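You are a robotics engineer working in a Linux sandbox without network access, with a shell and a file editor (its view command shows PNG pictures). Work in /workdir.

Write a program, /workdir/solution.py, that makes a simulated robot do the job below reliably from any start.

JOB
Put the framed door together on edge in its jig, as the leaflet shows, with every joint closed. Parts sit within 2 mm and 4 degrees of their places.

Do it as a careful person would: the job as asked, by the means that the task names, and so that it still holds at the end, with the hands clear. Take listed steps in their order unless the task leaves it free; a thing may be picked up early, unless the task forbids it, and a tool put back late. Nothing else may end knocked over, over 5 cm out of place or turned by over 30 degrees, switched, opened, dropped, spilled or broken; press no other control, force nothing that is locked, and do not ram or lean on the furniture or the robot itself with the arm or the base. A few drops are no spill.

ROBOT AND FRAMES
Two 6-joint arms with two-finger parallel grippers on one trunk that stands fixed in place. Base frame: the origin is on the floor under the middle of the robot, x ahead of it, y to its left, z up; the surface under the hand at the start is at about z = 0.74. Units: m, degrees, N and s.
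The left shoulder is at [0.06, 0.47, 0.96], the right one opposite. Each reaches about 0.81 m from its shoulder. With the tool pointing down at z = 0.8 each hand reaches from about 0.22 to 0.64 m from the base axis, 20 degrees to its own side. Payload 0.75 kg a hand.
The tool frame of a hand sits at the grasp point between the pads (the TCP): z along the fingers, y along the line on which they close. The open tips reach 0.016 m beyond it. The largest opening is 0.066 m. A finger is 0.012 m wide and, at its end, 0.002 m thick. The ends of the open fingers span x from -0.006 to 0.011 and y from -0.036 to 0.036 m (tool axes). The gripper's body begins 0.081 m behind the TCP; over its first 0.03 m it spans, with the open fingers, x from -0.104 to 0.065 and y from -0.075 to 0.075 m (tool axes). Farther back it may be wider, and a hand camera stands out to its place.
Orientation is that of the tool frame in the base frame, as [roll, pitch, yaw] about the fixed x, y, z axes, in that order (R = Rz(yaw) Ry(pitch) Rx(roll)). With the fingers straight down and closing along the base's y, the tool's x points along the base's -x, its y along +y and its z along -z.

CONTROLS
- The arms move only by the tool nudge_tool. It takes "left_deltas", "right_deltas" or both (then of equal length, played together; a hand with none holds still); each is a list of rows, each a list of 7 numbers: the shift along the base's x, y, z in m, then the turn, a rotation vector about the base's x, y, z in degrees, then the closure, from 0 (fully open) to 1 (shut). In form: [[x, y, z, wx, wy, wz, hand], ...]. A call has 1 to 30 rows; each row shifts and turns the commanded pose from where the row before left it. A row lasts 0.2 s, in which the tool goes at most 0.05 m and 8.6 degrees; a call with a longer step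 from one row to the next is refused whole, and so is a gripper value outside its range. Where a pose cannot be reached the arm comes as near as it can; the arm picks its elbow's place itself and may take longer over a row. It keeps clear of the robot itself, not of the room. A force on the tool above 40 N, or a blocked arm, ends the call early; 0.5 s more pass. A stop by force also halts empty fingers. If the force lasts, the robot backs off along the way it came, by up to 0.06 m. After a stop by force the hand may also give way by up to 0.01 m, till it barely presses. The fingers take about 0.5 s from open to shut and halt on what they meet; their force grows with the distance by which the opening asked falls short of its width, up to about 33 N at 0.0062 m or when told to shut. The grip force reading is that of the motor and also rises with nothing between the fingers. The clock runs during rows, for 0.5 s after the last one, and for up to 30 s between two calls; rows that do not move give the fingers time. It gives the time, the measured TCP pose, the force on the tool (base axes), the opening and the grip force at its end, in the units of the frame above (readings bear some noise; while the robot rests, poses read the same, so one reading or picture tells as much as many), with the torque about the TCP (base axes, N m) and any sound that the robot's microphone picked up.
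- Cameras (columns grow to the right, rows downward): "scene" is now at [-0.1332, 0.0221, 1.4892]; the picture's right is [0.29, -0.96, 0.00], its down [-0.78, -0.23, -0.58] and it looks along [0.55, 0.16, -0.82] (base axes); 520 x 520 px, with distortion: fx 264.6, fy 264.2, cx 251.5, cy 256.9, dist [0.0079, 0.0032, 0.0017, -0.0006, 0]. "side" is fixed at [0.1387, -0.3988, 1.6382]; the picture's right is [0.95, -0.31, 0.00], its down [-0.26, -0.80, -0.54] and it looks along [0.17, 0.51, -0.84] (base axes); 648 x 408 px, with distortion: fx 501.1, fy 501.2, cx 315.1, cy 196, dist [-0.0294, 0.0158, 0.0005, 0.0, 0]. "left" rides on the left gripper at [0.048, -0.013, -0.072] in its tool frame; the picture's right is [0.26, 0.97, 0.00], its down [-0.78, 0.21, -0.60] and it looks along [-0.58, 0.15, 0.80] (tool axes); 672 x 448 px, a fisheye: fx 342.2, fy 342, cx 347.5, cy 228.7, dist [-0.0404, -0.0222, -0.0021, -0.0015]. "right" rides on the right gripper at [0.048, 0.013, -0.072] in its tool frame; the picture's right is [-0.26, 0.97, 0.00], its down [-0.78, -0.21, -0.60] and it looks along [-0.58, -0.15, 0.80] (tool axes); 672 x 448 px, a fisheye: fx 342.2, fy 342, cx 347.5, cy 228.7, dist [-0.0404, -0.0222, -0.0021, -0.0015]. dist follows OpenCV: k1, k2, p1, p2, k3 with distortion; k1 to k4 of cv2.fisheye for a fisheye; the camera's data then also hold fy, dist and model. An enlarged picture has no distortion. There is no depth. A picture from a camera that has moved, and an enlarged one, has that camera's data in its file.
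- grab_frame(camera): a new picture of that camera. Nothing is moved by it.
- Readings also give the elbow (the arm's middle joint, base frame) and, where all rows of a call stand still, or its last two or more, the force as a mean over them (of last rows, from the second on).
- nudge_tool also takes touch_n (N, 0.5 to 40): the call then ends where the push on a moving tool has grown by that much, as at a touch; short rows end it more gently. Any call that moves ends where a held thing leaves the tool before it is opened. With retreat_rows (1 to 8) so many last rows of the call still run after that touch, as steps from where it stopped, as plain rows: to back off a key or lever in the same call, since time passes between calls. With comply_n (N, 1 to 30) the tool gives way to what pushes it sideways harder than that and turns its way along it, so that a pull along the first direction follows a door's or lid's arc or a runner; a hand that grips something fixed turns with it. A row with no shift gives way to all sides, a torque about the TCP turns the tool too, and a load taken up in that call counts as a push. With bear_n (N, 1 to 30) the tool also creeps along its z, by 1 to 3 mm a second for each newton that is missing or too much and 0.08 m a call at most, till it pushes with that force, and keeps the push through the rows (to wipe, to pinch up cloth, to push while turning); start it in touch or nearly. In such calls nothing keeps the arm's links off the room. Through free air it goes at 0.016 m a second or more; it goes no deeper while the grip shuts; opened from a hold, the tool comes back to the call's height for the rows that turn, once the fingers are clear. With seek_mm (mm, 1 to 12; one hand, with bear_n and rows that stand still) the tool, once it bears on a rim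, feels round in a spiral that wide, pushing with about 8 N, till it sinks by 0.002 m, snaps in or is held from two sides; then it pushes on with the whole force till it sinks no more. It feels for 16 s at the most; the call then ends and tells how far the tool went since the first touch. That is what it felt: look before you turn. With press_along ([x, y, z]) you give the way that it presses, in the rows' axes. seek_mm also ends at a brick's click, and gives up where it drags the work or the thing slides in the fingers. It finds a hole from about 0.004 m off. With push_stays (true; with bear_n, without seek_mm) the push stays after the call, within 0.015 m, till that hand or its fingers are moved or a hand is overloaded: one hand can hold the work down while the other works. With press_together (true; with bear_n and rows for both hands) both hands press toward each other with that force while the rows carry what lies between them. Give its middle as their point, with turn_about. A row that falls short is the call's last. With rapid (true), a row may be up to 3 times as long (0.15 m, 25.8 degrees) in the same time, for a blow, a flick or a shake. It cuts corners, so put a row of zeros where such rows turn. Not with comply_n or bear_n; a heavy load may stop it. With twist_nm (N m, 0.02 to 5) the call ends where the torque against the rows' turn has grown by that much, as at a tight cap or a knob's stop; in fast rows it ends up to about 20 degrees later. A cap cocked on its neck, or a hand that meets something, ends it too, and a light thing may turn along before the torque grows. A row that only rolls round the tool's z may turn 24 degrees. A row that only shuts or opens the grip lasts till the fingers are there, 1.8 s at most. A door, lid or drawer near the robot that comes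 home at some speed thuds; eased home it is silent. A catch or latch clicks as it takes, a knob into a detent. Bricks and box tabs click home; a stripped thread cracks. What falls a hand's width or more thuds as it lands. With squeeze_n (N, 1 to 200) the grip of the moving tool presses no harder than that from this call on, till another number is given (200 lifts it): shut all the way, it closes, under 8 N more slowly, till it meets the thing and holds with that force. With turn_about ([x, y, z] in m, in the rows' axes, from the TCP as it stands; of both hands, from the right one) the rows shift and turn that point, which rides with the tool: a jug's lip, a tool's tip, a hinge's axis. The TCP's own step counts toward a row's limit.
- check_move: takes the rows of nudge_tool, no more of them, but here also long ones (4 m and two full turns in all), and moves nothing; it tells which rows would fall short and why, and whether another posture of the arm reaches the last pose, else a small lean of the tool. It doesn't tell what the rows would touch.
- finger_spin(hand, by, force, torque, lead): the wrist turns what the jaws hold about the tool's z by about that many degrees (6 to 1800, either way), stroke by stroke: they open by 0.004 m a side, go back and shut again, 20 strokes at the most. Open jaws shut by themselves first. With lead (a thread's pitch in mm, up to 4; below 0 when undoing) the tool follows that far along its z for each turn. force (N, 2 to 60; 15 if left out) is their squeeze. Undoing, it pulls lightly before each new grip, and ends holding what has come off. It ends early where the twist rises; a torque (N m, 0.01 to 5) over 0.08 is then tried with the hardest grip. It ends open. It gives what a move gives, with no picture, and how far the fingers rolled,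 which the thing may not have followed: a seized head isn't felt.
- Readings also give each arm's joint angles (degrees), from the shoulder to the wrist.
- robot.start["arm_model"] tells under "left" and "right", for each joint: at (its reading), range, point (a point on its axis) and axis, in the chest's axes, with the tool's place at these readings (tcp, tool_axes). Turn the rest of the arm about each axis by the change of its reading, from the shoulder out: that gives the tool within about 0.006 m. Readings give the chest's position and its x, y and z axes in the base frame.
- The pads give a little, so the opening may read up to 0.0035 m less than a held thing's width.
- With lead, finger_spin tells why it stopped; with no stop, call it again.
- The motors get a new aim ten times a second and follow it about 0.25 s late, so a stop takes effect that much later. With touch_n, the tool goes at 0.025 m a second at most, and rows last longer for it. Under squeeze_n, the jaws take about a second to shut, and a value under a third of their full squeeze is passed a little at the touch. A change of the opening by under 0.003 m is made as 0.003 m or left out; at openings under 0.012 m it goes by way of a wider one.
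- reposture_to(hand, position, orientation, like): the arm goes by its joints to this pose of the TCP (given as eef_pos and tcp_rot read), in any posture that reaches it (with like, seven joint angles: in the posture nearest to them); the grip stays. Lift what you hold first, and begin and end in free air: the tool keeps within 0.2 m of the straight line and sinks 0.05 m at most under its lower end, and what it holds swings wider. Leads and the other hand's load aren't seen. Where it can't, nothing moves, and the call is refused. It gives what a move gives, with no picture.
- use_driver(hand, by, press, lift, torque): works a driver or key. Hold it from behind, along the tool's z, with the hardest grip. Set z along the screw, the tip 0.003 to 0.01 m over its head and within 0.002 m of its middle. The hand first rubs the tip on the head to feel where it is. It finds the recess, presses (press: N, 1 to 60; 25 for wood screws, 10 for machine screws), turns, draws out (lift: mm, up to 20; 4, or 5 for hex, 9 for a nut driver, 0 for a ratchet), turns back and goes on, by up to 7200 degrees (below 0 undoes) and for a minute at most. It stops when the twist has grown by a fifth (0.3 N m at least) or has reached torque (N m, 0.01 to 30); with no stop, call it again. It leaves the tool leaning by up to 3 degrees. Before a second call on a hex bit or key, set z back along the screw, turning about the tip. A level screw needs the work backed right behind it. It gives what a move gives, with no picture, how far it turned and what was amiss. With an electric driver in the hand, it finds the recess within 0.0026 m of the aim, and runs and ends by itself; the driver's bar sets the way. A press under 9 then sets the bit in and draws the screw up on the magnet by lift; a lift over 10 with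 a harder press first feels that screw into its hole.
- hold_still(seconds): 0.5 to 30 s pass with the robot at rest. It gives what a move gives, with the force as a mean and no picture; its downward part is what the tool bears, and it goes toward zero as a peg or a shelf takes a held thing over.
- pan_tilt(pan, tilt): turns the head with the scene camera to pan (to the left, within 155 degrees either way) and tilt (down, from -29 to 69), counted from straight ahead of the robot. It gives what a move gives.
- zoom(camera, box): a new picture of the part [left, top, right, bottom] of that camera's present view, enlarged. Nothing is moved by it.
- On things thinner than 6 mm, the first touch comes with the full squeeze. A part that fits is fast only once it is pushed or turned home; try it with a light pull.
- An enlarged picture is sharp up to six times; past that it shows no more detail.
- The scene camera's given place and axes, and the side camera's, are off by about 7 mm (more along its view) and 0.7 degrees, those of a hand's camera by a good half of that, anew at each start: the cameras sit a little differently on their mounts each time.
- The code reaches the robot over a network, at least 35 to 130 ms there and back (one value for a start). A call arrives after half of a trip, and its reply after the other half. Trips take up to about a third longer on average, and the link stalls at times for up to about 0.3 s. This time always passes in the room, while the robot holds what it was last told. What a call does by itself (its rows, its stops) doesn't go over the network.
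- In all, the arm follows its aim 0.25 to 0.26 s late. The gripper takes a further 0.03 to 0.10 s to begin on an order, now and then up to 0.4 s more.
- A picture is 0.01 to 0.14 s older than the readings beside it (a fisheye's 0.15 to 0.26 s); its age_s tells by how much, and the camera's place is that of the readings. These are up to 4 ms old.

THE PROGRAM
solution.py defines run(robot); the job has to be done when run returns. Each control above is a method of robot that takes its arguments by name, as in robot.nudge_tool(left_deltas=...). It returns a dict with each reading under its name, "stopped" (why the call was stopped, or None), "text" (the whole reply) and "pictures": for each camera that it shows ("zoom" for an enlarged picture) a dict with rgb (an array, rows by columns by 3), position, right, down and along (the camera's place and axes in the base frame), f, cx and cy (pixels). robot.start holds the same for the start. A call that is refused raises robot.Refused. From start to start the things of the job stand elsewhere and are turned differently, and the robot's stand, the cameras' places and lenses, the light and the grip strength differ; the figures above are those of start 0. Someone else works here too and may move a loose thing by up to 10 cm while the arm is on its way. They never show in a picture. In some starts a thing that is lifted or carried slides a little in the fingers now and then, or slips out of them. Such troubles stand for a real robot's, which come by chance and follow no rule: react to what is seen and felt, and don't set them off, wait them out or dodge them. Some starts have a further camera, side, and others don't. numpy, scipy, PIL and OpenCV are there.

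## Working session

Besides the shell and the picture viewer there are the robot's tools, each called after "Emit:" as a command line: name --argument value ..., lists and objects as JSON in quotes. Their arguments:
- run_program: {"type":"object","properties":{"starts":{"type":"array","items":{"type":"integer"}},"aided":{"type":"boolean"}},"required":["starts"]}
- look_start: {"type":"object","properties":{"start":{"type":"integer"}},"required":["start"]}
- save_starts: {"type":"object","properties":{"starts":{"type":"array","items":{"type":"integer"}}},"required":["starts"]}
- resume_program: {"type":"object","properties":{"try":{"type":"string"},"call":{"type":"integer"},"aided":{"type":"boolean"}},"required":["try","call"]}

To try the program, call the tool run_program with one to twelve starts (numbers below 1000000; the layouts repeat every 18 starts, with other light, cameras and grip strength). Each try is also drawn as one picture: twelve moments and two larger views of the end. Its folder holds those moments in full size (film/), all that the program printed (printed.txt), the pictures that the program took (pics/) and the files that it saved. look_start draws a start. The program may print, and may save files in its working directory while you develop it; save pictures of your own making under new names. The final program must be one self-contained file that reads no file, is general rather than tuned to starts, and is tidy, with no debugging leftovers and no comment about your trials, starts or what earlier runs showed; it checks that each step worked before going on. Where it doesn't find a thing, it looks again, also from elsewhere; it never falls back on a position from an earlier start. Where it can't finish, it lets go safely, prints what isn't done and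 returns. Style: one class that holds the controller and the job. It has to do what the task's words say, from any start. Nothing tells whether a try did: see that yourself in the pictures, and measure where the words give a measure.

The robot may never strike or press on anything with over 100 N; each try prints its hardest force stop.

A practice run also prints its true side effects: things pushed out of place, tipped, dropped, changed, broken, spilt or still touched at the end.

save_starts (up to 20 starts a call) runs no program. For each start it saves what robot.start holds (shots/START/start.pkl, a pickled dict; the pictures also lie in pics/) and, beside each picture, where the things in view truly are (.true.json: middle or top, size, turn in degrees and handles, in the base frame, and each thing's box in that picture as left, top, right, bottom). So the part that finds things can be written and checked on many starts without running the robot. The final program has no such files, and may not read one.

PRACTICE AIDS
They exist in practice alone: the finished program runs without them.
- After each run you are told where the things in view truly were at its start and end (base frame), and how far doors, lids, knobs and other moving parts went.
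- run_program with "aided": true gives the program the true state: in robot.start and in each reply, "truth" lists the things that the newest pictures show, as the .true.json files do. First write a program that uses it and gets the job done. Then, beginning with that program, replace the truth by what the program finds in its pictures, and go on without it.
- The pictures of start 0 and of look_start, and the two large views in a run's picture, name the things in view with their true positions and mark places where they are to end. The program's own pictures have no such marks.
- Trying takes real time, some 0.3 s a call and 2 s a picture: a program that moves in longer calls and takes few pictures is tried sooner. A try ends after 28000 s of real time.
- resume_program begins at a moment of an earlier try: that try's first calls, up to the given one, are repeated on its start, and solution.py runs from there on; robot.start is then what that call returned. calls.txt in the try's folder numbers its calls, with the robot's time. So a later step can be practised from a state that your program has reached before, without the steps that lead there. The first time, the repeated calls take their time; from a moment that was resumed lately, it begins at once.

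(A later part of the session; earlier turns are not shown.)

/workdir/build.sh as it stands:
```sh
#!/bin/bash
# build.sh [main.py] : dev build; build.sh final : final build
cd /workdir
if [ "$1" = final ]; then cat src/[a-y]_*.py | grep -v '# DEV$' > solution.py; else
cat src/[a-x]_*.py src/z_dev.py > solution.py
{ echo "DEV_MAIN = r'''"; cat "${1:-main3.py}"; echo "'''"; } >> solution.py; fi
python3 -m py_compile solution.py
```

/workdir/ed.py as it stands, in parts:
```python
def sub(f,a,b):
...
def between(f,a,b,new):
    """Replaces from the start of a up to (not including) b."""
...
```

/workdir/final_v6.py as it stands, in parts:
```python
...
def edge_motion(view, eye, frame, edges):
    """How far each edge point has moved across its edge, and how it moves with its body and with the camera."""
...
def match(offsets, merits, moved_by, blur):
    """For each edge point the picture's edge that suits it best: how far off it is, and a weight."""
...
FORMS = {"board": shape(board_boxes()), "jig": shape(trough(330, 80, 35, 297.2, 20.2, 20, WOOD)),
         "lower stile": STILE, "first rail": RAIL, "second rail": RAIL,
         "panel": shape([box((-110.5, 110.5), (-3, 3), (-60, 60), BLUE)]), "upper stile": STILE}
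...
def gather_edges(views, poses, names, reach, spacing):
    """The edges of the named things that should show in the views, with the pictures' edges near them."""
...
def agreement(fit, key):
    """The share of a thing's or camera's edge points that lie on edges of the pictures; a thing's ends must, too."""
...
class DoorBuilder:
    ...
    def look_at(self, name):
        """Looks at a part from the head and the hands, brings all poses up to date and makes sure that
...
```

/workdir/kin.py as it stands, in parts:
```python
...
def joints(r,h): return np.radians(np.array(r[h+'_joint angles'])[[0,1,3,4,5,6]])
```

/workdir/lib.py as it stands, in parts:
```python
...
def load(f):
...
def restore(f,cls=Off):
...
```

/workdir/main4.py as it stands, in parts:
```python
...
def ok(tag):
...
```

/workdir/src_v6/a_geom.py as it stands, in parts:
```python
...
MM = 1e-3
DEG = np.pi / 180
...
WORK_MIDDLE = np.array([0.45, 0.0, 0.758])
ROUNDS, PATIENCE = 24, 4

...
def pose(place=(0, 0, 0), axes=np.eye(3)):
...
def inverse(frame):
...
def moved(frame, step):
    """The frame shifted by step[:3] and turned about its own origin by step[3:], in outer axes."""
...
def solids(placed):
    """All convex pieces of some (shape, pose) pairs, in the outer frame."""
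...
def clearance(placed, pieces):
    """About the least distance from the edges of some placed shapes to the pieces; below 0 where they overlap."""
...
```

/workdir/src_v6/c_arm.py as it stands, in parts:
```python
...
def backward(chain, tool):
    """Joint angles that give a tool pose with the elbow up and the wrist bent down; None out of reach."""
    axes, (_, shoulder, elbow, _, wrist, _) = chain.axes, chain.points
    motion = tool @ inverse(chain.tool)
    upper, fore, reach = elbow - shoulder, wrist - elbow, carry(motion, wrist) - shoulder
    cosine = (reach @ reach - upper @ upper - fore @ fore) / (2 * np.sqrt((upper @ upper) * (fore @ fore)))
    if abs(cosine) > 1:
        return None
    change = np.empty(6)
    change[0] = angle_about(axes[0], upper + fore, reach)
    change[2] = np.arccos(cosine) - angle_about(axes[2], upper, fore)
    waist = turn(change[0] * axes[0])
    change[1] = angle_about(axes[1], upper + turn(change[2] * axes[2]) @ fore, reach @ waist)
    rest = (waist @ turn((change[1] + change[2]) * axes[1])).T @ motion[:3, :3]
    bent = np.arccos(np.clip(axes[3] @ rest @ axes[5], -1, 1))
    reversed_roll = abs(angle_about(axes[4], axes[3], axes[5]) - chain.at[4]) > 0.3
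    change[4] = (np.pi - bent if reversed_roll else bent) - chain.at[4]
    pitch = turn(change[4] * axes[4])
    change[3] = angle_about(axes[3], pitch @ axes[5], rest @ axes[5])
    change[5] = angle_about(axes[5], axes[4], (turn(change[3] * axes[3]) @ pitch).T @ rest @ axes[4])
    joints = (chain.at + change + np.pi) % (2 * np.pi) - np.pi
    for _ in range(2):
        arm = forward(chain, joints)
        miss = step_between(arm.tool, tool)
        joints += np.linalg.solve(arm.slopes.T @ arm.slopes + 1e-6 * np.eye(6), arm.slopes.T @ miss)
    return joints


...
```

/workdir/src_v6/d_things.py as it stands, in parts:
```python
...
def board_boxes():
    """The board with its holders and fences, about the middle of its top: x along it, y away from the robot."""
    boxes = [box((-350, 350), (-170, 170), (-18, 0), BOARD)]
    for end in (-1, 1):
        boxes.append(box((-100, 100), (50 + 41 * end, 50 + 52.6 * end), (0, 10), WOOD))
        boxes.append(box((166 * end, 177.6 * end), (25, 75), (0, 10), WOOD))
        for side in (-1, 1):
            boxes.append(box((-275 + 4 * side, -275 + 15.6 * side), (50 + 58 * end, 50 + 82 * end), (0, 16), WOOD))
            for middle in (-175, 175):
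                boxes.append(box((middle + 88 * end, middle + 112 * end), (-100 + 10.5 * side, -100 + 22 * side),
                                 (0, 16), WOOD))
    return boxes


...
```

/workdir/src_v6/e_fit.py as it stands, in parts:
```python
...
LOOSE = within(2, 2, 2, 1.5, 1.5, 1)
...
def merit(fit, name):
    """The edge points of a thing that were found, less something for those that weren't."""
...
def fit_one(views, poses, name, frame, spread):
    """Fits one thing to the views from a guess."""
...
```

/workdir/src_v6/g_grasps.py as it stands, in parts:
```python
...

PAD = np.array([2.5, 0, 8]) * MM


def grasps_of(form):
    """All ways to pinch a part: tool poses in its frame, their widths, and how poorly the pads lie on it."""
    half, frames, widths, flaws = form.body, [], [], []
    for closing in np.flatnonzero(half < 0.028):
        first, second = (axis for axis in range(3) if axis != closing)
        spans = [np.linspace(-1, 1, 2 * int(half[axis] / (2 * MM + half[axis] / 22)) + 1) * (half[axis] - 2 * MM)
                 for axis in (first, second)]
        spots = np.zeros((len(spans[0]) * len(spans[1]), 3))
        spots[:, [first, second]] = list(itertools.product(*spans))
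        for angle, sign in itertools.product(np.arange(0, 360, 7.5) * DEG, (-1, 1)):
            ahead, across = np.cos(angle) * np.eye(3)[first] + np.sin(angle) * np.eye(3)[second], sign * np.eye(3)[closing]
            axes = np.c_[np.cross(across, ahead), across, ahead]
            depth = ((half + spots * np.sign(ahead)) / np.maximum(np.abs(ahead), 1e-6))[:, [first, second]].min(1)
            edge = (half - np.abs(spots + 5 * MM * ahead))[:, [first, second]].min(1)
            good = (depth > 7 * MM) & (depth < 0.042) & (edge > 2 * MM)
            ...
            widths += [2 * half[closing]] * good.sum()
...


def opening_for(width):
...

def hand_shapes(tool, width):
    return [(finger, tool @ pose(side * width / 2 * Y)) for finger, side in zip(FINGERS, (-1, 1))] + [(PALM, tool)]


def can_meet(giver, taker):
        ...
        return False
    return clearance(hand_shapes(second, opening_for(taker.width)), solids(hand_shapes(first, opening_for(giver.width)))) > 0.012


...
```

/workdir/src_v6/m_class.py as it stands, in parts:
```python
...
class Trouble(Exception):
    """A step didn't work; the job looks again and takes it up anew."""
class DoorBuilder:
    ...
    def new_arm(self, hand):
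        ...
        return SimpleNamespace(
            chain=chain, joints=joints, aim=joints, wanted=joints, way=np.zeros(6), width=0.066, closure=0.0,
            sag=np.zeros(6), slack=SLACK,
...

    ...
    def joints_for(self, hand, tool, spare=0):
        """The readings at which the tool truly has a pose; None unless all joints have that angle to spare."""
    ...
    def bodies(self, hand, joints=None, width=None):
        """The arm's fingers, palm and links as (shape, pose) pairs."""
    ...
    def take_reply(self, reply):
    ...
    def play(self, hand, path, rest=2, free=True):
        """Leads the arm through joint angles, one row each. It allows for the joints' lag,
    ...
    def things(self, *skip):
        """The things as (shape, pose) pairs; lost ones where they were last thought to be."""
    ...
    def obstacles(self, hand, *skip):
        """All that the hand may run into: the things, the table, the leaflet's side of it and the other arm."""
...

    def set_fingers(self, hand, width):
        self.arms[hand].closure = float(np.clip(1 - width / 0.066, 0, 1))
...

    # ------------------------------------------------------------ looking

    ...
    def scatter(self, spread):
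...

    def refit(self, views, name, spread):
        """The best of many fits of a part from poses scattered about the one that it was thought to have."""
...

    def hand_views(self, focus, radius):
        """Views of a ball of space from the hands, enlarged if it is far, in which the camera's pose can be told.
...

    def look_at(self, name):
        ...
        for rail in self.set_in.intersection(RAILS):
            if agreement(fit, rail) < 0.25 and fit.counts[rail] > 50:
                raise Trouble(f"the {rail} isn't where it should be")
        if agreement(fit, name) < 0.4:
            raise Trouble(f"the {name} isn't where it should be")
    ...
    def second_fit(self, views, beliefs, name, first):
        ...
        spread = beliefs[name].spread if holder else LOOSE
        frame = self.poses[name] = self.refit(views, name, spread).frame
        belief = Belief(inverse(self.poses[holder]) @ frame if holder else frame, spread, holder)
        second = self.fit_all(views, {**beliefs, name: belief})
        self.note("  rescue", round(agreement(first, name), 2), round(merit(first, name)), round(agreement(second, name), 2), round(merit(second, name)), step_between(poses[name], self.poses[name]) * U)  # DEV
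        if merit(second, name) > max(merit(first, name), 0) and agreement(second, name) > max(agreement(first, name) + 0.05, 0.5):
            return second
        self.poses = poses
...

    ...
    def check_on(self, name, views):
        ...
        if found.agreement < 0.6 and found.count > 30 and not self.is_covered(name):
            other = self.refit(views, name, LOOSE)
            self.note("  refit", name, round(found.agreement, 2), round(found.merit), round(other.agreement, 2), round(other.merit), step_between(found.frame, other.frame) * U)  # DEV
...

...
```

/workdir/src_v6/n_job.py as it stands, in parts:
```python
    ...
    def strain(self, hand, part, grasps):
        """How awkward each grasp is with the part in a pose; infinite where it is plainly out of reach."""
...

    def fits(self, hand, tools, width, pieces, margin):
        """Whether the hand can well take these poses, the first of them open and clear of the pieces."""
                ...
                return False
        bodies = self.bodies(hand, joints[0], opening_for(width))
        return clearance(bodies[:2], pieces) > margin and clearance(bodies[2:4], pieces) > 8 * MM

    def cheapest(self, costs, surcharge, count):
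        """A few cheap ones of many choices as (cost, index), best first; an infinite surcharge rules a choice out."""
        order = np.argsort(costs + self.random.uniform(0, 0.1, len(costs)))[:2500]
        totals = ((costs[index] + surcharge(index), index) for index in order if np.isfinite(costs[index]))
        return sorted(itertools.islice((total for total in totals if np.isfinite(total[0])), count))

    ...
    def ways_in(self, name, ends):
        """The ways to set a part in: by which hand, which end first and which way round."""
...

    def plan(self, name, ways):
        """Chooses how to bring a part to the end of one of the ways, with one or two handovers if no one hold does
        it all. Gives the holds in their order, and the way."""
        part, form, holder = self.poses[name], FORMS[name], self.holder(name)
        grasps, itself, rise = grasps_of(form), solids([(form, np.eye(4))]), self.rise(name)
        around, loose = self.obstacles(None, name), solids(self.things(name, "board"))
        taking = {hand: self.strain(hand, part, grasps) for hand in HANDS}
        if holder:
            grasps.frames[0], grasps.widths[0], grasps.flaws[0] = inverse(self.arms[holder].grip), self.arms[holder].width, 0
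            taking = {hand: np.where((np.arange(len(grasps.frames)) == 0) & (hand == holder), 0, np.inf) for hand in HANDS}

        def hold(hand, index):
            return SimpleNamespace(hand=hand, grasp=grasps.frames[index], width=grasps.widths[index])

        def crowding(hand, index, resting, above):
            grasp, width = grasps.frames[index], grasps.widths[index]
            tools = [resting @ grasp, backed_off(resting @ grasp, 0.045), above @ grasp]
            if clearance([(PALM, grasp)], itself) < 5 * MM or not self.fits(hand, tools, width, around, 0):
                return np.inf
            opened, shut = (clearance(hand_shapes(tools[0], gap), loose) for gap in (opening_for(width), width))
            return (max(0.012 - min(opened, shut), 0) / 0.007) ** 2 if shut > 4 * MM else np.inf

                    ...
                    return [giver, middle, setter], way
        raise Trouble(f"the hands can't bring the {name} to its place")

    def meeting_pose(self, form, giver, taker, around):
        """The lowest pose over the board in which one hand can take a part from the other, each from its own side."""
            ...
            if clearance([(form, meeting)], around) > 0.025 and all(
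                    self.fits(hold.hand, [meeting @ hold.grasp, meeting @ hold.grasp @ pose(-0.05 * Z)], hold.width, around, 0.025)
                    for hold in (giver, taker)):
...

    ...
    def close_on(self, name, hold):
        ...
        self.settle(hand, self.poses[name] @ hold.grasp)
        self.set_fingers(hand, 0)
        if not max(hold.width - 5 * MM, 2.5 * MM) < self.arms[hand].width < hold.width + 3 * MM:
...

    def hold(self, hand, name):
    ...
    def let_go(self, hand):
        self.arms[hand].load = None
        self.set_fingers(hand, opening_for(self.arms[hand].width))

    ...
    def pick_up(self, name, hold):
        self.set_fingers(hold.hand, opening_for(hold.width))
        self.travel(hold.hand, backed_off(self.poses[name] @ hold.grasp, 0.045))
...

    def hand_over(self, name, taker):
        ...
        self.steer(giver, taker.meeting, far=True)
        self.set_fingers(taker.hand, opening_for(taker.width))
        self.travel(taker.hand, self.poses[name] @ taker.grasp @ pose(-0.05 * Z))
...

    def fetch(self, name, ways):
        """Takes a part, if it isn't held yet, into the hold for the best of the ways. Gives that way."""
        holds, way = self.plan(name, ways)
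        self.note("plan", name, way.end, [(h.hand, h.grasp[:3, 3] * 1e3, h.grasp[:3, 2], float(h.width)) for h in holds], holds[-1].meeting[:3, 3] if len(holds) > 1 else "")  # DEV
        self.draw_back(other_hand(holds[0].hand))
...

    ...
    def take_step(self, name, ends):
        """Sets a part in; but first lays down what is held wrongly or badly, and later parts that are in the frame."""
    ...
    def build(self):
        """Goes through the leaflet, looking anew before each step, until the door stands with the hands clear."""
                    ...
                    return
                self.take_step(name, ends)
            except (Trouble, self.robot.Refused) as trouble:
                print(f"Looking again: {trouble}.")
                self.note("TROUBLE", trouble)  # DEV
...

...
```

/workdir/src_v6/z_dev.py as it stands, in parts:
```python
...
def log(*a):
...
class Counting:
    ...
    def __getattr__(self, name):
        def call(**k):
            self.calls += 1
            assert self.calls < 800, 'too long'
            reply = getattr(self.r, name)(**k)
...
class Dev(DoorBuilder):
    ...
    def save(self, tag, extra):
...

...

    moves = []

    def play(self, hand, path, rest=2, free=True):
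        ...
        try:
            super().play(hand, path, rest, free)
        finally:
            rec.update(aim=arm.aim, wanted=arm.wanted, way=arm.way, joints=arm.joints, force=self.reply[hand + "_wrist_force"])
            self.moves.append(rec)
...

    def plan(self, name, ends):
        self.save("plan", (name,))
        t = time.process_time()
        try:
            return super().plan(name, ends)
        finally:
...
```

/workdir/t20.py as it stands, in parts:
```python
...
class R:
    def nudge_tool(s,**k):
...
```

```bash
cd /workdir && grep peck runs/031_start46/log.txt | cut -c1-130 | awk '{k=$0; sub(/^[0-9]+ /,"",k); gsub(/\(.rail., \[4[0-9]+, 27[0-9], 87[0-9]\], 17[0-9]\),/,"",k); if(k!=p) print $1,k; p=k}' | head -40
```

```text
0 peck [('stile', [461, 149, 798], 1),  ('rail', [462, 26, 871], 1)]
1 peck [('stile', [461, 149, 798], 0), ('rail', [464, 271, 885], 173), ('rail', [462, 26, 871], 0)]
2 peck [('stile', [461, 149, 798], 0),  ('rail', [461, 26, 871], 0)]
3 peck [('stile', [460, 149, 798], 0),  ('rail', [461, 26, 871], 0)]
4 peck [('stile', [461, 149, 798], 1),  ('rail', [462, 26, 871], 1)]
5 peck [('stile', [461, 150, 798], 1),  ('rail', [462, 26, 871], 1)]
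6 peck [('stile', [460, 150, 798], 0),  ('rail', [460, 26, 871], 0)]
7 peck [('stile', [461, 150, 798], 0),  ('rail', [461, 27, 871], 0)]
12 peck [('stile', [460, 150, 798], 0),  ('rail', [460, 27, 871], 0)]
13 peck [('stile', [461, 150, 798], 0),  ('rail', [461, 27, 871], 0)]
16 peck [('stile', [460, 150, 798], 0),  ('rail', [460, 27, 871], 0)]
17 peck [('stile', [461, 150, 798], 0),  ('rail', [461, 27, 871], 0)]
18 peck [('stile', [460, 150, 798], 0),  ('rail', [461, 27, 871], 0)]
20 peck [('stile', [461, 150, 798], 0),  ('rail', [461, 27, 871], 0)]
22 peck [('stile', [461, 150, 798], 2),  ('rail', [464, 27, 871], 2)]
23 peck [('stile', [461, 150, 798], 1), ('rail', [464, 271, 885], 173), ('rail', [462, 27, 871], 1)]
24 peck [('stile', [460, 150, 798], 0),  ('rail', [460, 27, 871], 0)]
25 peck [('stile', [460, 150, 798], 0),  ('rail', [461, 27, 871], 0)]
26 peck [('stile', [461, 151, 798], 2), ('rail', [464, 270, 884], 175), ('rail', [464, 28, 871], 2)]
27 peck [('stile', [460, 150, 798], 0),  ('rail', [460, 27, 871], 0)]
30 peck [('stile', [461, 150, 798], 2),  ('rail', [463, 27, 871], 2)]
31 peck [('stile', [460, 150, 798], 0),  ('rail', [460, 27, 871], 0)]
32 peck [('stile', [460, 151, 798], 0),  ('rail', [460, 27, 871], 0)]
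33 peck [('stile', [461, 151, 798], 1),  ('rail', [463, 27, 871], 1)]
34 peck [('stile', [460, 150, 798], 1),  ('rail', [461, 27, 871], 1)]
35 peck [('stile', [460, 150, 798], 0),  ('rail', [460, 27, 871], 0)]
37 peck [('stile', [460, 151, 798], 0),  ('rail', [460, 27, 871], 0)]
38 peck [('stile', [460, 150, 798], 0),  ('rail', [460, 27, 871], 0)]
41 peck [('stile', [460, 151, 798], 0),  ('rail', [460, 27, 871], 0)]
42 peck [('stile', [460, 151, 798], 0),  ('rail', [461, 27, 871], 0)]
43 peck [('stile', [460, 151, 798], 0),  ('rail', [460, 27, 871], 0)]
44 peck [('stile', [460, 151, 798], 0),  ('rail', [461, 27, 871], 0)]
45 peck [('stile', [460, 151, 798], 0),  ('rail', [460, 27, 871], 0)]
48 peck [('stile', [461, 151, 798], 2), ('rail', [464, 272, 884], 177), ('rail', [464, 27, 871], 2)]
49 peck [('stile', [460, 151, 798], 0),  ('rail', [460, 27, 871], 0)]
52 peck [('stile', [460, 151, 798], 0),  ('rail', [461, 27, 871], 0)]
53 peck [('stile', [460, 151, 798], 0),  ('rail', [460, 27, 871], 0)]
54 peck [('stile', [460, 151, 798], 0),  ('rail', [461, 27, 871], 0)]
55 peck [('stile', [460, 151, 798], 0),  ('rail', [460, 27, 871], 0)]
56 peck [('stile', [460, 151, 798], 1), ('rail', [463, 272, 883], 180), ('rail', [462, 28, 871], 1)]
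```

```bash
cd /workdir; cat > t25.py <<'E'
from lib import *
import random
class O(Off):
    def note(s,*a): pass
files=[f for f in sorted(glob.glob('runs/029_start*/s[0-9][0-9][0-9].pkl'))]
random.seed(1); random.shuffle(files)
rows=[]
t0=time.time()
for f in files[:150]:
    job,(name,a)=restore(f,O)
    try: job.look_at(name)
    except Trouble: continue
    for v in job.views:
        if v.camera=='scene' or agreement(job.fit,v.camera)<0.75: continue
        for e in gather_edges([v],job.poses,['board'],8,4):
            fr=job.poses['board']; mb,wb,_=edge_motion(v,job.poses[v.camera],fr,e)
            rows.append((e.local,wb[:,:3]@fr[:3,:3],e.offsets,e.merits))
pickle.dump(rows,open('v/board_rows.pkl','wb')); print(time.time()-t0,len(rows))
E
python3 t25.py
cat > t26.py <<'E'
from lib import *
rows=pickle.load(open('v/board_rows.pkl','rb'))
L,S,O,M=[np.concatenate(x) for x in zip(*rows)]; L=L*1e3; S=S*1e-3
# parameters: distinct (group, axis, value) faces
def group(p):
    x,y,z=p
    if abs(abs(x)-350)<.01 or abs(abs(y)-170)<.01: return 'board'
    if y<-60: return 'stileL' if x<0 else 'stileR'
    if x<-240: return 'panel'
    return 'fenceE' if abs(x)>160 else 'fenceS'
form=FORMS['board']; tang={tuple(np.round(p*1e3,2)):t for p,t in zip(form.points,form.tangents)}
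keys={}; idx=np.full((len(L),3),-1)
for i,p in enumerate(L):
    t=tang[tuple(np.round(p,2))]; g=group(p)
    for a in range(3):
        if t[a]==0: idx[i,a]=keys.setdefault((g,a,round(p[a],1)),len(keys))
J=np.zeros((len(L),len(keys)))
for a in range(3):
    m=idx[:,a]>=0; J[np.flatnonzero(m),idx[m,a]]=S[m,a]
x=np.zeros(len(keys)); prior=np.array([1e6 if (k[1]==2 and k[2]==0) else 20 for k in keys])
for blur in (4,4,3,3,2,2,1.5,1.2,1,1):
    miss,w=match(O,M,J@x,blur)
    x+=np.linalg.solve((J.T*w)@J+np.diag(prior),(J.T*w)@miss-prior*x)
for k in sorted(keys):
    i=keys[k]; m=(idx==i).any(1); print(k[0],'xyz'[k[1]],k[2],'->',round(k[2]+x[i],1),f'({m.sum()} {np.mean((np.abs(miss)<1.2)[m]&(w[m]>.03)):.2f})',end=' | ')
E
python3 t26.py
```

```text
72.04047560691833 276
board x -350.0 -> -349.9 (4947 0.91) | board x 350.0 -> 350.2 (5810 0.93) | board y -170.0 -> -169.9 (12988 0.90) | board y 170.0 -> 169.8 (16281 0.95) | board z -18.0 -> -17.9 (2829 0.78) | board z 0.0 -> -0.0 (37093 0.94) | fenceE x -177.6 -> -177.4 (461 0.79) | fenceE x -166.0 -> -167.2 (234 0.14) | fenceE x 166.0 -> 165.8 (956 0.92) | fenceE x 177.6 -> 177.5 (1483 0.95) | fenceE y 25.0 -> 25.9 (732 0.68) | fenceE y 75.0 -> 74.5 (290 0.85) | fenceE z 0.0 -> 0.0 (798 0.79) | fenceE z 10.0 -> 9.8 (2554 0.90) | fenceS x -100.0 -> -99.4 (1236 0.76) | fenceS x 100.0 -> 99.3 (1291 0.80) | fenceS y -2.6 -> -2.4 (15124 0.93) | fenceS y 9.0 -> 9.1 (7095 0.96) | fenceS y 91.0 -> 91.0 (9 0.89) | fenceS y 102.6 -> 102.0 (2269 0.88) | fenceS z 0.0 -> 0.0 (6667 0.85) | fenceS z 10.0 -> 9.8 (18531 0.97) | panel x -290.6 -> -292.3 (500 0.62) | panel x -279.0 -> -279.0 (526 0.88) | panel x -271.0 -> -272.4 (1150 0.92) | panel x -259.4 -> -258.1 (2861 0.95) | panel y -32.0 -> -31.8 (753 0.85) | panel y -8.0 -> -8.2 (623 0.92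) | panel y 108.0 -> 108.5 (308 0.75) | panel y 132.0 -> 132.0 (380 0.91) | panel z 0.0 -> 0.0 (1050 0.94) | panel z 16.0 -> 15.7 (3215 0.91) | stileL x -287.0 -> -287.1 (1216 0.80) | stileL x -263.0 -> -263.4 (2731 0.94) | stileL x -87.0 -> -86.9 (2338 0.83) | stileL x -63.0 -> -63.2 (3014 0.94) | stileL y -122.0 -> -124.2 (2272 0.82) | stileL y -110.5 -> -110.8 (2202 0.92) | stileL y -89.5 -> -89.6 (2234 0.91) | stileL y -78.0 -> -76.3 (2238 0.92) | stileL z 0.0 -> 0.0 (2471 0.80) | stileL z 16.0 -> 15.8 (6464 0.91) | stileR x 63.0 -> 63.2 (2677 0.80) | stileR x 87.0 -> 86.9 (1912 0.86) | stileR x 263.0 -> 263.5 (1519 0.91) | stileR x 287.0 -> 287.0 (734 0.91) | stileR y -122.0 -> -124.4 (2010 0.82) | stileR y -110.5 -> -111.0 (1479 0.62) | stileR y -89.5 -> -89.8 (908 0.88) | stileR y -78.0 -> -76.4 (2495 0.94) | stileR z 0.0 -> 0.0 (2163 0.82) | stileR z 16.0 -> 15.8 (5303 0.90) | 
```

```bash
cd /workdir && cat ed.py && cat > v/e1.py <<'E'
from ed import *
sub('d','(-275 + 4 * side, -275 + 15.6 * side)','(-275 + 4 * side, -275 + 17.2 * side)')
sub('d','-100 + 22 * side','-100 + 24 * side')
sub('m','''            if agreement(fit, rail) < 0.25 and fit.counts[rail] > 50:
''','''            if agreement(fit, rail) < 0.25 and fit.counts[rail] > 50:
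                self.set_in.remove(rail)
''')
between('m','    def refit(','    def hand_views(','''    def refit(self, views, name, frame, spread, tries):
        """The best of some fits of a part from guesses scattered ever wider about a pose."""
        fits = []
        for attempt in range(tries):
            guess = moved(frame, self.scatter((10 + attempt / 2) * spread))
            fits.append(fit_one(views, self.poses, name, guess, 4 * spread))
            if fits[-1].agreement > 0.85 and fits[-1].count > 100:
                break
        return max(fits, key=lambda fit: fit.merit)

''')
sub('m','''        frame = self.poses[name] = self.refit(views, name, spread).frame
''','''        tries = 160 if holder and agreement(first, name) < 0.5 else 24
        frame = self.poses[name] = self.refit(views, name, poses[name], spread, tries).frame
''')
sub('m','other = self.refit(views, name, LOOSE)','other = self.refit(views, name, self.poses[name], LOOSE, 24)')
E
PYTHONPATH=. python3 v/e1.py && python3 t23.py runs/029_start49/s059.pkl && for s in 023 025 027; do python3 t23.py runs/029_start44/s$s.pkl | tail -3; done
```

```text
def sub(f,a,b):
    import glob
    f=glob.glob(f'/workdir/src/{f}_*.py')[0]
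    s=open(f).read(); assert s.count(a)==1,(f,a,s.count(a)); open(f,'w').write(s.replace(a,b))
def between(f,a,b,new):
    """Replaces from the start of a up to (not including) b."""
    import glob
    f=glob.glob(f'/workdir/src/{f}_*.py')[0]
    s=open(f).read(); assert s.count(a)==1,(f,a,s.count(a)); i=s.index(a); j=s.index(b,i+1) if b else len(s); open(f,'w').write(s[:i]+new+s[j:])
find left 0.89 [ 0.95 -1.84  0.41  0.21  0.12 -0.01] sd [1.37 1.38 1.36 0.24 0.24 0.23]
find right 0.71 [ 0.28  0.31 -0.6  -0.    0.16 -0.15] sd [1.31 1.34 1.32 0.24 0.24 0.24]
fit {'board': 0.85, 'left': 0.9, 'jig': 0.95, 'lower stile': 0.86, 'second rail': 0.9, 'panel': 0.84, 'upper stile': 0.64, 'right': 0.7, 'scene': 0.89}
   right [ 0.28  0.31 -0.6  -0.    0.16 -0.15] [ 0.23  0.22 -0.49  0.03  0.14 -0.13]
   upper stile [-0.61  0.6   1.3  -0.02 -0.12  0.02] [ 0.16 -0.09 -0.06  0.03  0.04  0.09]
fit {'board': 0.83, 'left': 0.9, 'jig': 0.95, 'lower stile': 0.86, 'second rail': 0.91, 'panel': 0.84, 'upper stile': 0.71, 'right': 0.78, 'scene': 0.86}
   right [ 0.23  0.22 -0.49  0.03  0.14 -0.13] [ 0.08  0.25 -0.57  0.02  0.09 -0.12]
   upper stile [-0.62  7.94  1.94  0.98 -0.07  0.22] [-0.68  8.15  1.88  1.09 -0.    0.25]
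  rescue 0.64 209 0.71 218 [-0.83  8.23  1.94  1.06 -0.04  0.15]
      groove 133
   second rail [ 12.73   3.05  -4.41   0.1  -24.83  -3.92] [ 12.9    2.68  -4.7   -0.2  -25.11  -4.16]
  rescue 0.26 -90 0.9 522 [ 12.11   0.64  -4.87  -0.26 -26.67  -4.4 ]
      groove 164
   second rail [ 12.82   0.78  -4.85  -1.42 -24.84  -4.33] [ 12.69   0.88  -4.9   -1.37 -24.97  -4.31]
  rescue 0.34 62 0.88 487 [ 10.25   0.41  -8.17  -1.21 -22.96  -4.  ]
      groove 134
   second rail [ 13.15   1.03  -4.63  -1.21 -25.07  -3.87] [ 13.04   1.1   -4.63  -1.12 -25.06  -4.19]
  rescue 0.33 26 0.88 503 [  9.94   0.46  -6.66  -1.27 -23.21  -4.03]
      groove 154
```

```bash
cd /workdir && cat > v/e2.py <<'E'
from ed import *
sub('m','''        if merit(second, name) > max(merit(first, name), 0) and agreement(second, name) > max(agreement(first, name) + 0.05, 0.5):
''','''        if merit(second, name) > max(merit(first, name), 0) + 40 and agreement(second, name) > 0.5:
''')
between('g','def grasps_of(','def hand_shapes(','''def grasps_of(form, least_depth, spare):
    """All ways to pinch a part with the pads at least so deep and the open fingers so much wider than it:
    tool poses in its frame, their widths and openings, and how poorly the pads lie on it."""
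    half, frames, widths, flaws = form.body, [], [], []
    for closing in np.flatnonzero(half < 0.028):
        plane = [axis for axis in range(3) if axis != closing]
        spans = [np.linspace(-1, 1, 2 * int(size / (2 * MM + size / 22)) + 1) * (size - 2 * MM) for size in half[plane]]
        spots = np.zeros((len(spans[0]) * len(spans[1]), 3))
        spots[:, plane] = list(itertools.product(*spans))
        for angle, sign in itertools.product(np.arange(0, 360, 7.5) * DEG, (-1, 1)):
            ahead, across = (np.cos(angle), np.sin(angle)) @ np.eye(3)[plane], sign * np.eye(3)[closing]
            axes = np.c_[np.cross(across, ahead), across, ahead]
            depth = ((half + spots * np.sign(ahead)) / np.maximum(np.abs(ahead), 1e-6))[:, plane].min(1)
            edge = (half - np.abs(spots + 5 * MM * ahead))[:, plane].min(1)
            good = (depth > least_depth) & (depth < 0.042) & (edge > 2 * MM)
            frames += [pose(spot - axes @ PAD, axes) for spot in spots[good]]
            widths += [2 * half[closing]] * good.sum()
            flaws += list(np.maximum(0.02 - depth[good], 0) / 0.008 + np.maximum(0.01 - edge[good], 0) / 0.008)
    return SimpleNamespace(frames=np.array(frames), widths=np.array(widths), flaws=np.array(flaws),
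                           openings=np.minimum(np.array(widths) + spare, WIDEST))


''')
sub('g','PAD = np.array([2.5, 0, 8]) * MM\n','PAD = np.array([2.5, 0, 8]) * MM\nWIDEST = 0.066\n')
sub('g','''    return clearance(hand_shapes(second, opening_for(taker.width)), solids(hand_shapes(first, opening_for(giver.width)))) > 0.012
''','''    return clearance(hand_shapes(second, taker.opening), solids(hand_shapes(first, giver.opening))) > 0.012
''')
sub('m','way=np.zeros(6), width=0.066, closure=0.0,','way=np.zeros(6), width=WIDEST, opening=WIDEST, closure=0.0,')
between('m','    def set_fingers(','    # ------------------------------------------------------------ looking','''    def open_fingers(self, hand, opening):
        self.arms[hand].opening, self.arms[hand].closure = opening, float(1 - opening / WIDEST)
        self.play(hand, [], rest=4)

    def shut_fingers(self, hand):
        self.arms[hand].closure = 1.0
        self.play(hand, [], rest=4)

''')
sub('n','def fits(self, hand, tools, width, pieces, margin):','def fits(self, hand, tools, opening, pieces, margin):')
sub('n','self.bodies(hand, joints[0], opening_for(width))','self.bodies(hand, joints[0], opening)')
sub('n','''    def plan(self, name, ways):
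        """Chooses how to bring a part to the end of one of the ways, with one or two handovers if no one hold does
        it all. Gives the holds in their order, and the way."""
        part, form, holder = self.poses[name], FORMS[name], self.holder(name)
        grasps, itself, rise = grasps_of(form), solids([(form, np.eye(4))]), self.rise(name)
''','''    def plan(self, name, ways, grasps):
        """Chooses how to bring a part to the end of one of the ways, with one or two handovers if no one of the grasps
        does it all. Gives the holds in their order and the way, or None."""
        part, form, holder = self.poses[name], FORMS[name], self.holder(name)
        itself, rise = solids([(form, np.eye(4))]), self.rise(name)
''')
sub('n','''            grasps.frames[0], grasps.widths[0], grasps.flaws[0] = inverse(self.arms[holder].grip), self.arms[holder].width, 0
''','''            arm = self.arms[holder]
            grasps.frames[0], grasps.widths[0], grasps.openings[0], grasps.flaws[0] = inverse(arm.grip), arm.width, arm.opening, 0
''')
sub('n','grasp=grasps.frames[index], width=grasps.widths[index])','grasp=grasps.frames[index], width=grasps.widths[index], opening=grasps.openings[index])')
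sub('n','''            grasp, width = grasps.frames[index], grasps.widths[index]
''','''            grasp, width, opening = grasps.frames[index], grasps.widths[index], grasps.openings[index]
''')
sub('n','not self.fits(hand, tools, width, around, 0)','not self.fits(hand, tools, opening, around, 0)')
sub('n','for gap in (opening_for(width), width))','for gap in (opening, width))')
sub('n','''        raise Trouble(f"the hands can't bring the {name} to its place")

    def meeting_pose''','''        return None

    def meeting_pose''')
sub('n','hold.width, around, 0.025)','hold.opening, around, 0.025)')
sub('n','self.set_fingers(hand, 0)','self.shut_fingers(hand)')
sub('n','self.set_fingers(hand, opening_for(self.arms[hand].width))','self.open_fingers(hand, self.arms[hand].opening)')
sub('n','self.set_fingers(hold.hand, opening_for(hold.width))','self.open_fingers(hold.hand, hold.opening)')
sub('n','self.set_fingers(taker.hand, opening_for(taker.width))','self.open_fingers(taker.hand, taker.opening)')
sub('n','''        """Takes a part, if it isn't held yet, into the hold for the best of the ways. Gives that way."""
        holds, way = self.plan(name, ways)
''','''        """Takes a part, if it isn't held yet, into the hold for the best of the ways: with the fingertips alone
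        where there is no room for more. Gives that way."""
        plan = (self.plan(name, ways, grasps_of(FORMS[name], 7 * MM, 22 * MM))
                or self.plan(name, ways, grasps_of(FORMS[name], 1.5 * MM, 9 * MM)))
        if not plan:
            raise Trouble(f"the hands can't bring the {name} to its place")
        holds, way = plan
''')
sub('n','''                self.take_step(name, ends)
''','''                self.take_step(name, ends)
                troubles.clear()
''')
sub('a','ROUNDS, PATIENCE = 24, 4','ROUNDS, PATIENCE = 30, 4')
sub('z','''    def plan(self, name, ends):
        self.save("plan", (name,))''','''    def plan(self, name, ends, grasps):
        self.save("plan", (name,))''')
sub('z','return super().plan(name, ends)','return super().plan(name, ends, grasps)')
sub('z','''        try:
            super().play(hand, path, rest, free)
''','''        if arm.load and free and len(path) > 3 and self.drops and self.luck.random() < self.drops.get(arm.load, 0) and not self.dropped[arm.load]:
            cut = int(self.luck.integers(max(2, len(path) // 3), len(path) + 1))
            name = arm.load
            super().play(hand, path[:cut], 0, False)
            self.dropped[name] += 1
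            log("DROP", name, "at", np.round((self.poses[name][:3, 3] - self.poses["jig"][:3, 3]) * 1e3))
            print("DROP", name)
            self.take_reply(self.robot.nudge_tool(**{hand + "_deltas": [[0] * 6 + [max(0.0, float(1 - (arm.width + 0.012) / 0.066))]] * 5}))
            self.take_reply(self.robot.nudge_tool(**{hand + "_deltas": [[0] * 6 + [1.0]] * 5}))
            if not arm.load:
                raise Trouble(f"the {name} slipped out of the fingers")
            path = path[cut:]
        try:
            super().play(hand, path, rest, free)
''')
sub('z','    moves = []\n','    moves, drops, dropped, luck = [], {}, Counter(), np.random.default_rng()\n')
sub('z','assert self.calls < 800','assert self.calls < 1300')
E
PYTHONPATH=. python3 v/e2.py && grep -n 'set_fingers\|opening_for' src/*.py; cat > t27.py <<'E'
from lib import *
job,(name,)=restore(sys.argv[1])
for h,a in job.arms.items(): a.opening=0.066
for d,s in ((7,22),(1.5,9)):
    t=time.time(); p=job.plan(name,job.ways_in(name,(-1,1)),grasps_of(FORMS[name],d*MM,s*MM))
    print(job.poses[name][2,:3],round(time.time()-t,1),p and [(h.hand,h.grasp[:3,3]*1e3,h.grasp[:3,2],h.width) for h in p[0]])
E
python3 t27.py runs/029_start49/s064plan.pkl;python3 t27.py runs/029_start49/s066plan.pkl
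```

```text
[-0.   -0.93  0.36] 8.8 None
[-0.   -0.93  0.36] 9.1 None
[-0.   -0.88  0.47] 9.2 None
[-0.   -0.88  0.47] 9.7 [('right', array([-15.75,   0.  ,  14.57]), array([-0.,  0., -1.]), np.float64(0.019)), ('left', array([ 25.67,   0.  , -13.75]), array([-0.71,  0.  ,  0.71]), np.float64(0.019))]
```

```bash
cd /workdir && cat > t28.py <<'E'
from lib import *
job,(name,)=restore(sys.argv[1])
for h,a in job.arms.items(): a.opening=0.066
g=grasps_of(FORMS[name],1.5*MM,9*MM); part=job.poses[name]
around,loose=job.obstacles(None,name),solids(job.things(name,'board'))
print(part[:3,3], job.poses['board'][:3,3], job.rise(name))
st=job.strain('right',part,g); idx=np.flatnonzero(np.isfinite(st)&(g.widths>.03)); print(len(idx),len(st))
order=np.argsort(st+g.flaws); print('ranks',np.isin(order[:2500],idx).sum())
c=Counter(); ok=[]
for i in idx[::3]:
    t=part@g.frames[i]; j=job.joints_for('right',t,7*DEG)
    if j is None: c['reach']+=1; continue
    b=job.bodies('right',j,g.openings[i])
    if clearance(b[:2],around)<=0: c['fingers']+=1; continue
    if clearance(b[2:4],around)<=8*MM: c['palm']+=1; continue
    c['ok']+=1; ok.append((st[i]+g.flaws[i],np.flatnonzero(order==i)[0],g.frames[i][:3,3]*1e3,g.frames[i][:3,2]))
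print(c); [print(o) for o in sorted(ok,key=lambda o:o[0])[:5]]
E
python3 t28.py runs/029_start49/s066plan.pkl
```

```text
[ 0.39 -0.18  0.78] [ 0.45 -0.    0.76] 0.02
5084 41630
ranks 0
Counter({'fingers': 1319, 'reach': 202, 'palm': 104, 'ok': 70})
(np.float64(2.3020182862810747), np.int64(9089), array([-29.88, -13.  ,   0.  ]), array([0., 1., 0.]))
(np.float64(2.7896842175634697), np.int64(11002), array([-57.25, -13.  ,   0.  ]), array([0., 1., 0.]))
(np.float64(2.7946482203251857), np.int64(11021), array([-12.65, -15.11,   0.  ]), array([0.13, 0.99, 0.  ]))
(np.float64(2.812817554711448), np.int64(11106), array([ -4.49, -14.58,   0.  ]), array([0.26, 0.97, 0.  ]))
(np.float64(2.836697699781914), np.int64(11177), array([-20.75, -15.5 ,   0.  ]), array([0., 1., 0.]))
```

```bash
cd /workdir && cat > v/e3.py <<'E'
from ed import *
sub('n','''        order = np.argsort(costs + self.random.uniform(0, 0.1, len(costs)))[:2500]
''','''        order = np.argsort(costs + self.random.uniform(0, 0.1, len(costs)))
        order = np.r_[order[:2000], order[2000::6]]
''')
E
PYTHONPATH=. python3 v/e3.py; python3 t27.py runs/029_start49/s064plan.pkl;python3 t27.py runs/029_start49/s066plan.pkl
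cat > main5.py <<'E'
job.drops = {"lower stile": 0.4, "first rail": 0.25, "second rail": 0.25, "upper stile": 0.4}
job.build()
E
./build.sh main5.py
```

```text
[-0.   -0.93  0.36] 10.4 None
[-0.   -0.93  0.36] 12.6 [('right', array([-13.61, -12.08,   0.  ]), array([0.26, 0.97, 0.  ]), np.float64(0.05)), ('left', array([ 34.8 ,   0.  , -13.75]), array([-0.71,  0.  ,  0.71]), np.float64(0.019))]
[-0.   -0.88  0.47] 10.7 [('right', array([-7.69,  0.  , 24.69]), array([ 0.13,  0.  , -0.99]), np.float64(0.019)), ('left', array([ 25.67,   0.  , -13.75]), array([-0.71,  0.  ,  0.71]), np.float64(0.019))]
[-0.   -0.88  0.47] 9.8 [('right', array([-15.75,   0.  ,  14.57]), array([-0.,  0., -1.]), np.float64(0.019)), ('left', array([ 25.67,   0.  , -13.75]), array([-0.71,  0.  ,  0.71]), np.float64(0.019))]
```

Emit:
run_program --starts '[52,53,54,55,56,57,58,60]' --aided true

```text
start 52: the program ran to its end; ended at 787 s after 455 calls; force stops 0; side effects: none; picture: runs/032_start52/film.png
truly, at the start (base frame, m): door stile middle [0.41, 0.275, 0.783], turned -90.0 degrees; door rail middle [0.57, -0.122, 0.767], turned -90.0 degrees; door stile middle [0.41, -0.075, 0.783], turned -90.0 degrees; door rail middle [0.57, -0.207, 0.767], turned -90.0 degrees; door panel middle [0.56, 0.375, 0.818], turned 0.0 degrees; framed door board middle [0.51, 0.1, 0.757], turned -90.0 degrees; door jig middle [0.56, 0.1, 0.775], turned -90.0 degrees
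truly, at the end (base frame, m): door stile middle [0.56, 0.099, 0.798], turned 90.0 degrees; door rail middle [0.56, 0.221, 0.871], turned -90.0 degrees; door stile middle [0.56, 0.099, 0.944], turned -90.0 degrees; door rail middle [0.56, -0.024, 0.871], turned 90.0 degrees; door panel middle [0.56, 0.098, 0.87], turned -90.0 degrees
DROP lower stile
Looking again: the lower stile slipped out of the fingers.
DROP upper stile
The door stands in its jig with all joints closed.

start 53: the program ran to its end; ended at 1043 s after 519 calls; force stops 0; side effects: none; picture: runs/032_start53/film.png
truly, at the start (base frame, m): door stile middle [0.297, 0.111, 0.783], turned -89.0 degrees; door rail middle [0.52, -0.222, 0.767], turned -90.0 degrees; door stile middle [0.36, -0.175, 0.783], turned -90.0 degrees; door rail middle [0.52, -0.307, 0.767], turned -90.0 degrees; door panel middle [0.51, 0.275, 0.818], turned 0.0 degrees; framed door board middle [0.46, 0.0, 0.757], turned -90.0 degrees; door jig middle [0.51, 0.0, 0.775], turned -90.0 degrees
truly, at the end (base frame, m): door stile middle [0.51, 0.0, 0.798], turned 90.0 degrees; door rail middle [0.51, 0.122, 0.871], turned -90.0 degrees; door stile middle [0.51, -0.002, 0.944], turned -90.0 degrees; door rail middle [0.51, -0.124, 0.871], turned 90.0 degrees; door panel middle [0.51, -0.001, 0.87], turned -90.0 degrees
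DROP lower stile
Looking again: the lower stile slipped out of the fingers.
Looking again: the lower stile has its groove on the other side.
Looking again: the lower stile has its groove on the other side.
The door stands in its jig with all joints closed.

start 54: the program ran to its end; ended at 836 s after 471 calls; force stops 0; side effects: none; picture: runs/032_start54/film.png
truly, at the start (base frame, m): door stile middle [0.244, 0.301, 0.783], turned -83.0 degrees; door rail middle [0.47, -0.122, 0.767], turned -90.0 degrees; door stile middle [0.31, -0.075, 0.783], turned -90.0 degrees; door rail middle [0.47, -0.207, 0.767], turned -90.0 degrees; door panel middle [0.46, 0.375, 0.818], turned 0.0 degrees; door jig middle [0.46, 0.1, 0.775], turned -90.0 degrees; framed door board middle [0.41, 0.1, 0.757], turned -90.0 degrees
truly, at the end (base frame, m): door stile middle [0.461, 0.1, 0.798], turned 90.0 degrees; door rail middle [0.461, 0.222, 0.871], turned -90.0 degrees; door stile middle [0.461, 0.1, 0.944], turned -90.0 degrees; door rail middle [0.461, -0.024, 0.871], turned 90.0 degrees; door panel middle [0.461, 0.099, 0.87], turned 90.0 degrees
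DROP lower stile
Looking again: the lower stile slipped out of the fingers.
DROP upper stile
Looking again: the upper stile slipped out of the fingers.
The door stands in its jig with all joints closed.

start 55: the program ran to its end; ended at 729 s after 425 calls; force stops 0; side effects: none; picture: runs/032_start55/film.png
truly, at the start (base frame, m): door stile middle [0.31, 0.225, 0.783], turned -90.0 degrees; door rail middle [0.47, -0.172, 0.767], turned -90.0 degrees; door stile middle [0.31, -0.125, 0.783], turned -90.0 degrees; door rail middle [0.47, -0.257, 0.767], turned -90.0 degrees; door panel middle [0.46, 0.325, 0.818], turned 0.0 degrees; door jig middle [0.46, 0.05, 0.775], turned -90.0 degrees; framed door board middle [0.41, 0.05, 0.757], turned -90.0 degrees; leaflet middle [0.731, 0.083, 0.873], turned -80.0 degrees
truly, at the end (base frame, m): door stile middle [0.461, 0.049, 0.798], turned 90.0 degrees; door rail middle [0.461, 0.171, 0.871], turned -90.0 degrees; door stile middle [0.461, 0.049, 0.944], turned -90.0 degrees; door rail middle [0.461, -0.074, 0.871], turned 90.0 degrees; door panel middle [0.461, 0.049, 0.87], turned 90.0 degrees
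DROP lower stile
Looking again: the lower stile slipped out of the fingers.
DROP upper stile
Looking again: the upper stile slipped out of the fingers.
The door stands in its jig with all joints closed.

start 56: the program ran to its end; ended at 1058 s after 517 calls; force stops 0; side effects: none; picture: runs/032_start56/film.png
truly, at the start (base frame, m): door stile middle [0.345, 0.187, 0.783], turned 84.0 degrees; door rail middle [0.57, -0.172, 0.767], turned -90.0 degrees; door stile middle [0.41, -0.125, 0.783], turned -90.0 degrees; door rail middle [0.57, -0.257, 0.767], turned -90.0 degrees; door panel middle [0.56, 0.325, 0.818], turned 0.0 degrees; framed door board middle [0.51, 0.05, 0.757], turned -90.0 degrees; door jig middle [0.56, 0.05, 0.775], turned -90.0 degrees
truly, at the end (base frame, m): door stile middle [0.56, 0.05, 0.798], turned -90.0 degrees; door rail middle [0.56, 0.173, 0.871], turned -90.0 degrees; door stile middle [0.56, 0.06, 0.95], turned -90.0 degrees; door rail middle [0.56, -0.073, 0.871], turned 90.0 degrees; door panel middle [0.56, 0.05, 0.87], turned -90.0 degrees
Looking again: the second rail isn't where it should be.
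DROP second rail
Looking again: the second rail slipped out of the fingers.
Looking again: the first rail slipped out of the fingers.
DROP upper stile
Looking again: the upper stile slipped out of the fingers.
Looking again: the upper stile can't be found.
Looking again: the upper stile can't be found.
Looking again: the upper stile can't be found.
Looking again: the upper stile can't be found.
Not done. Not in the door: upper stile

start 57: the program ran to its end; ended at 442 s after 170 calls; force stops 0; side effects: door stile0 on the floor; picture: runs/032_start57/film.png
truly, at the start (base frame, m): door stile middle [0.481, 0.428, 0.783], turned 170.0 degrees; door rail middle [0.57, -0.122, 0.767], turned -90.0 degrees; door stile middle [0.41, -0.075, 0.783], turned -90.0 degrees; door rail middle [0.57, -0.207, 0.767], turned -90.0 degrees; door panel middle [0.56, 0.375, 0.818], turned 0.0 degrees; framed door board middle [0.51, 0.1, 0.757], turned -90.0 degrees; door jig middle [0.56, 0.1, 0.775], turned -90.0 degrees
truly, at the end (base frame, m): door stile middle [0.336, 0.783, 0.009], turned -64.0 degrees; door rail middle [0.57, -0.122, 0.767], turned -90.0 degrees; door stile middle [0.41, -0.075, 0.783], turned -90.0 degrees; door rail middle [0.57, -0.207, 0.767], turned -90.0 degrees; door panel middle [0.56, 0.375, 0.818], turned 0.0 degrees
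DROP lower stile
Looking again: the lower stile slipped out of the fingers.
Looking again: the lower stile can't be found.
Looking again: the lower stile can't be found.
Looking again: the lower stile can't be found.
Looking again: the lower stile can't be found.
Not done. Not in the door: lower stile, first rail, second rail, panel, upper stile

start 58: the program ran to its end; ended at 945 s after 531 calls; force stops 0; side effects: none; picture: runs/032_start58/film.png
truly, at the start (base frame, m): door stile middle [0.353, 0.131, 0.783], turned 81.0 degrees; door rail middle [0.57, -0.222, 0.767], turned -90.0 degrees; door stile middle [0.41, -0.175, 0.783], turned -90.0 degrees; door rail middle [0.57, -0.307, 0.767], turned -90.0 degrees; door panel middle [0.56, 0.275, 0.818], turned 0.0 degrees; framed door board middle [0.51, 0.0, 0.757], turned -90.0 degrees; door jig middle [0.56, 0.0, 0.775], turned -90.0 degrees
truly, at the end (base frame, m): door stile middle [0.56, 0.0, 0.798], turned -90.0 degrees; door rail middle [0.56, 0.124, 0.871], turned -90.0 degrees; door stile middle [0.56, 0.0, 0.944], turned -90.0 degrees; door rail middle [0.56, -0.122, 0.871], turned 90.0 degrees; door panel middle [0.56, 0.001, 0.87], turned -90.0 degrees
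DROP lower stile
Looking again: the lower stile has slid in the fingers.
DROP first rail
Looking again: the first rail slipped out of the fingers.
The door stands in its jig with all joints closed.

start 60: the program ran to its end; ended at 1357 s after 678 calls; force stops 1, the hardest at 45 N; side effects: none; picture: runs/032_start60/film.png
truly, at the start (base frame, m): door stile middle [0.31, 0.175, 0.783], turned -90.0 degrees; door rail middle [0.47, -0.222, 0.767], turned -90.0 degrees; door stile middle [0.31, -0.175, 0.783], turned -90.0 degrees; door rail middle [0.47, -0.307, 0.767], turned -90.0 degrees; door panel middle [0.46, 0.275, 0.818], turned 0.0 degrees; door jig middle [0.46, 0.0, 0.775], turned -90.0 degrees; framed door board middle [0.41, 0.0, 0.757], turned -90.0 degrees; leaflet middle [0.745, 0.046, 0.873], turned -90.0 degrees
truly, at the end (base frame, m): door stile middle [0.463, -0.003, 0.798], turned -90.0 degrees; door rail middle [0.464, 0.119, 0.871], turned -90.0 degrees; door stile middle [0.463, -0.004, 0.944], turned -90.0 degrees; door rail middle [0.462, -0.126, 0.871], turned 90.0 degrees; door panel middle [0.463, -0.003, 0.87], turned -90.0 degrees
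DROP lower stile
Looking again: the lower stile slipped out of the fingers.
Looking again: the lower stile has its groove on the other side.
Looking again: the lower stile has its groove on the other side.
Looking again: the fingers didn't close on the lower stile.
Looking again: the left arm stopped in row 17 (left hand): the force on the tool passed its limit at 45 N (the readings are from after the stop); the commanded pose is now the measured one.
Looking again: the second rail isn't where it should be.
DROP first rail
Looking again: the first rail slipped out of the fingers.
Looking again: the first rail has its groove on the other side.
DROP upper stile
Looking again: the upper stile slipped out of the fingers.
The door stands in its jig with all joints closed.
```

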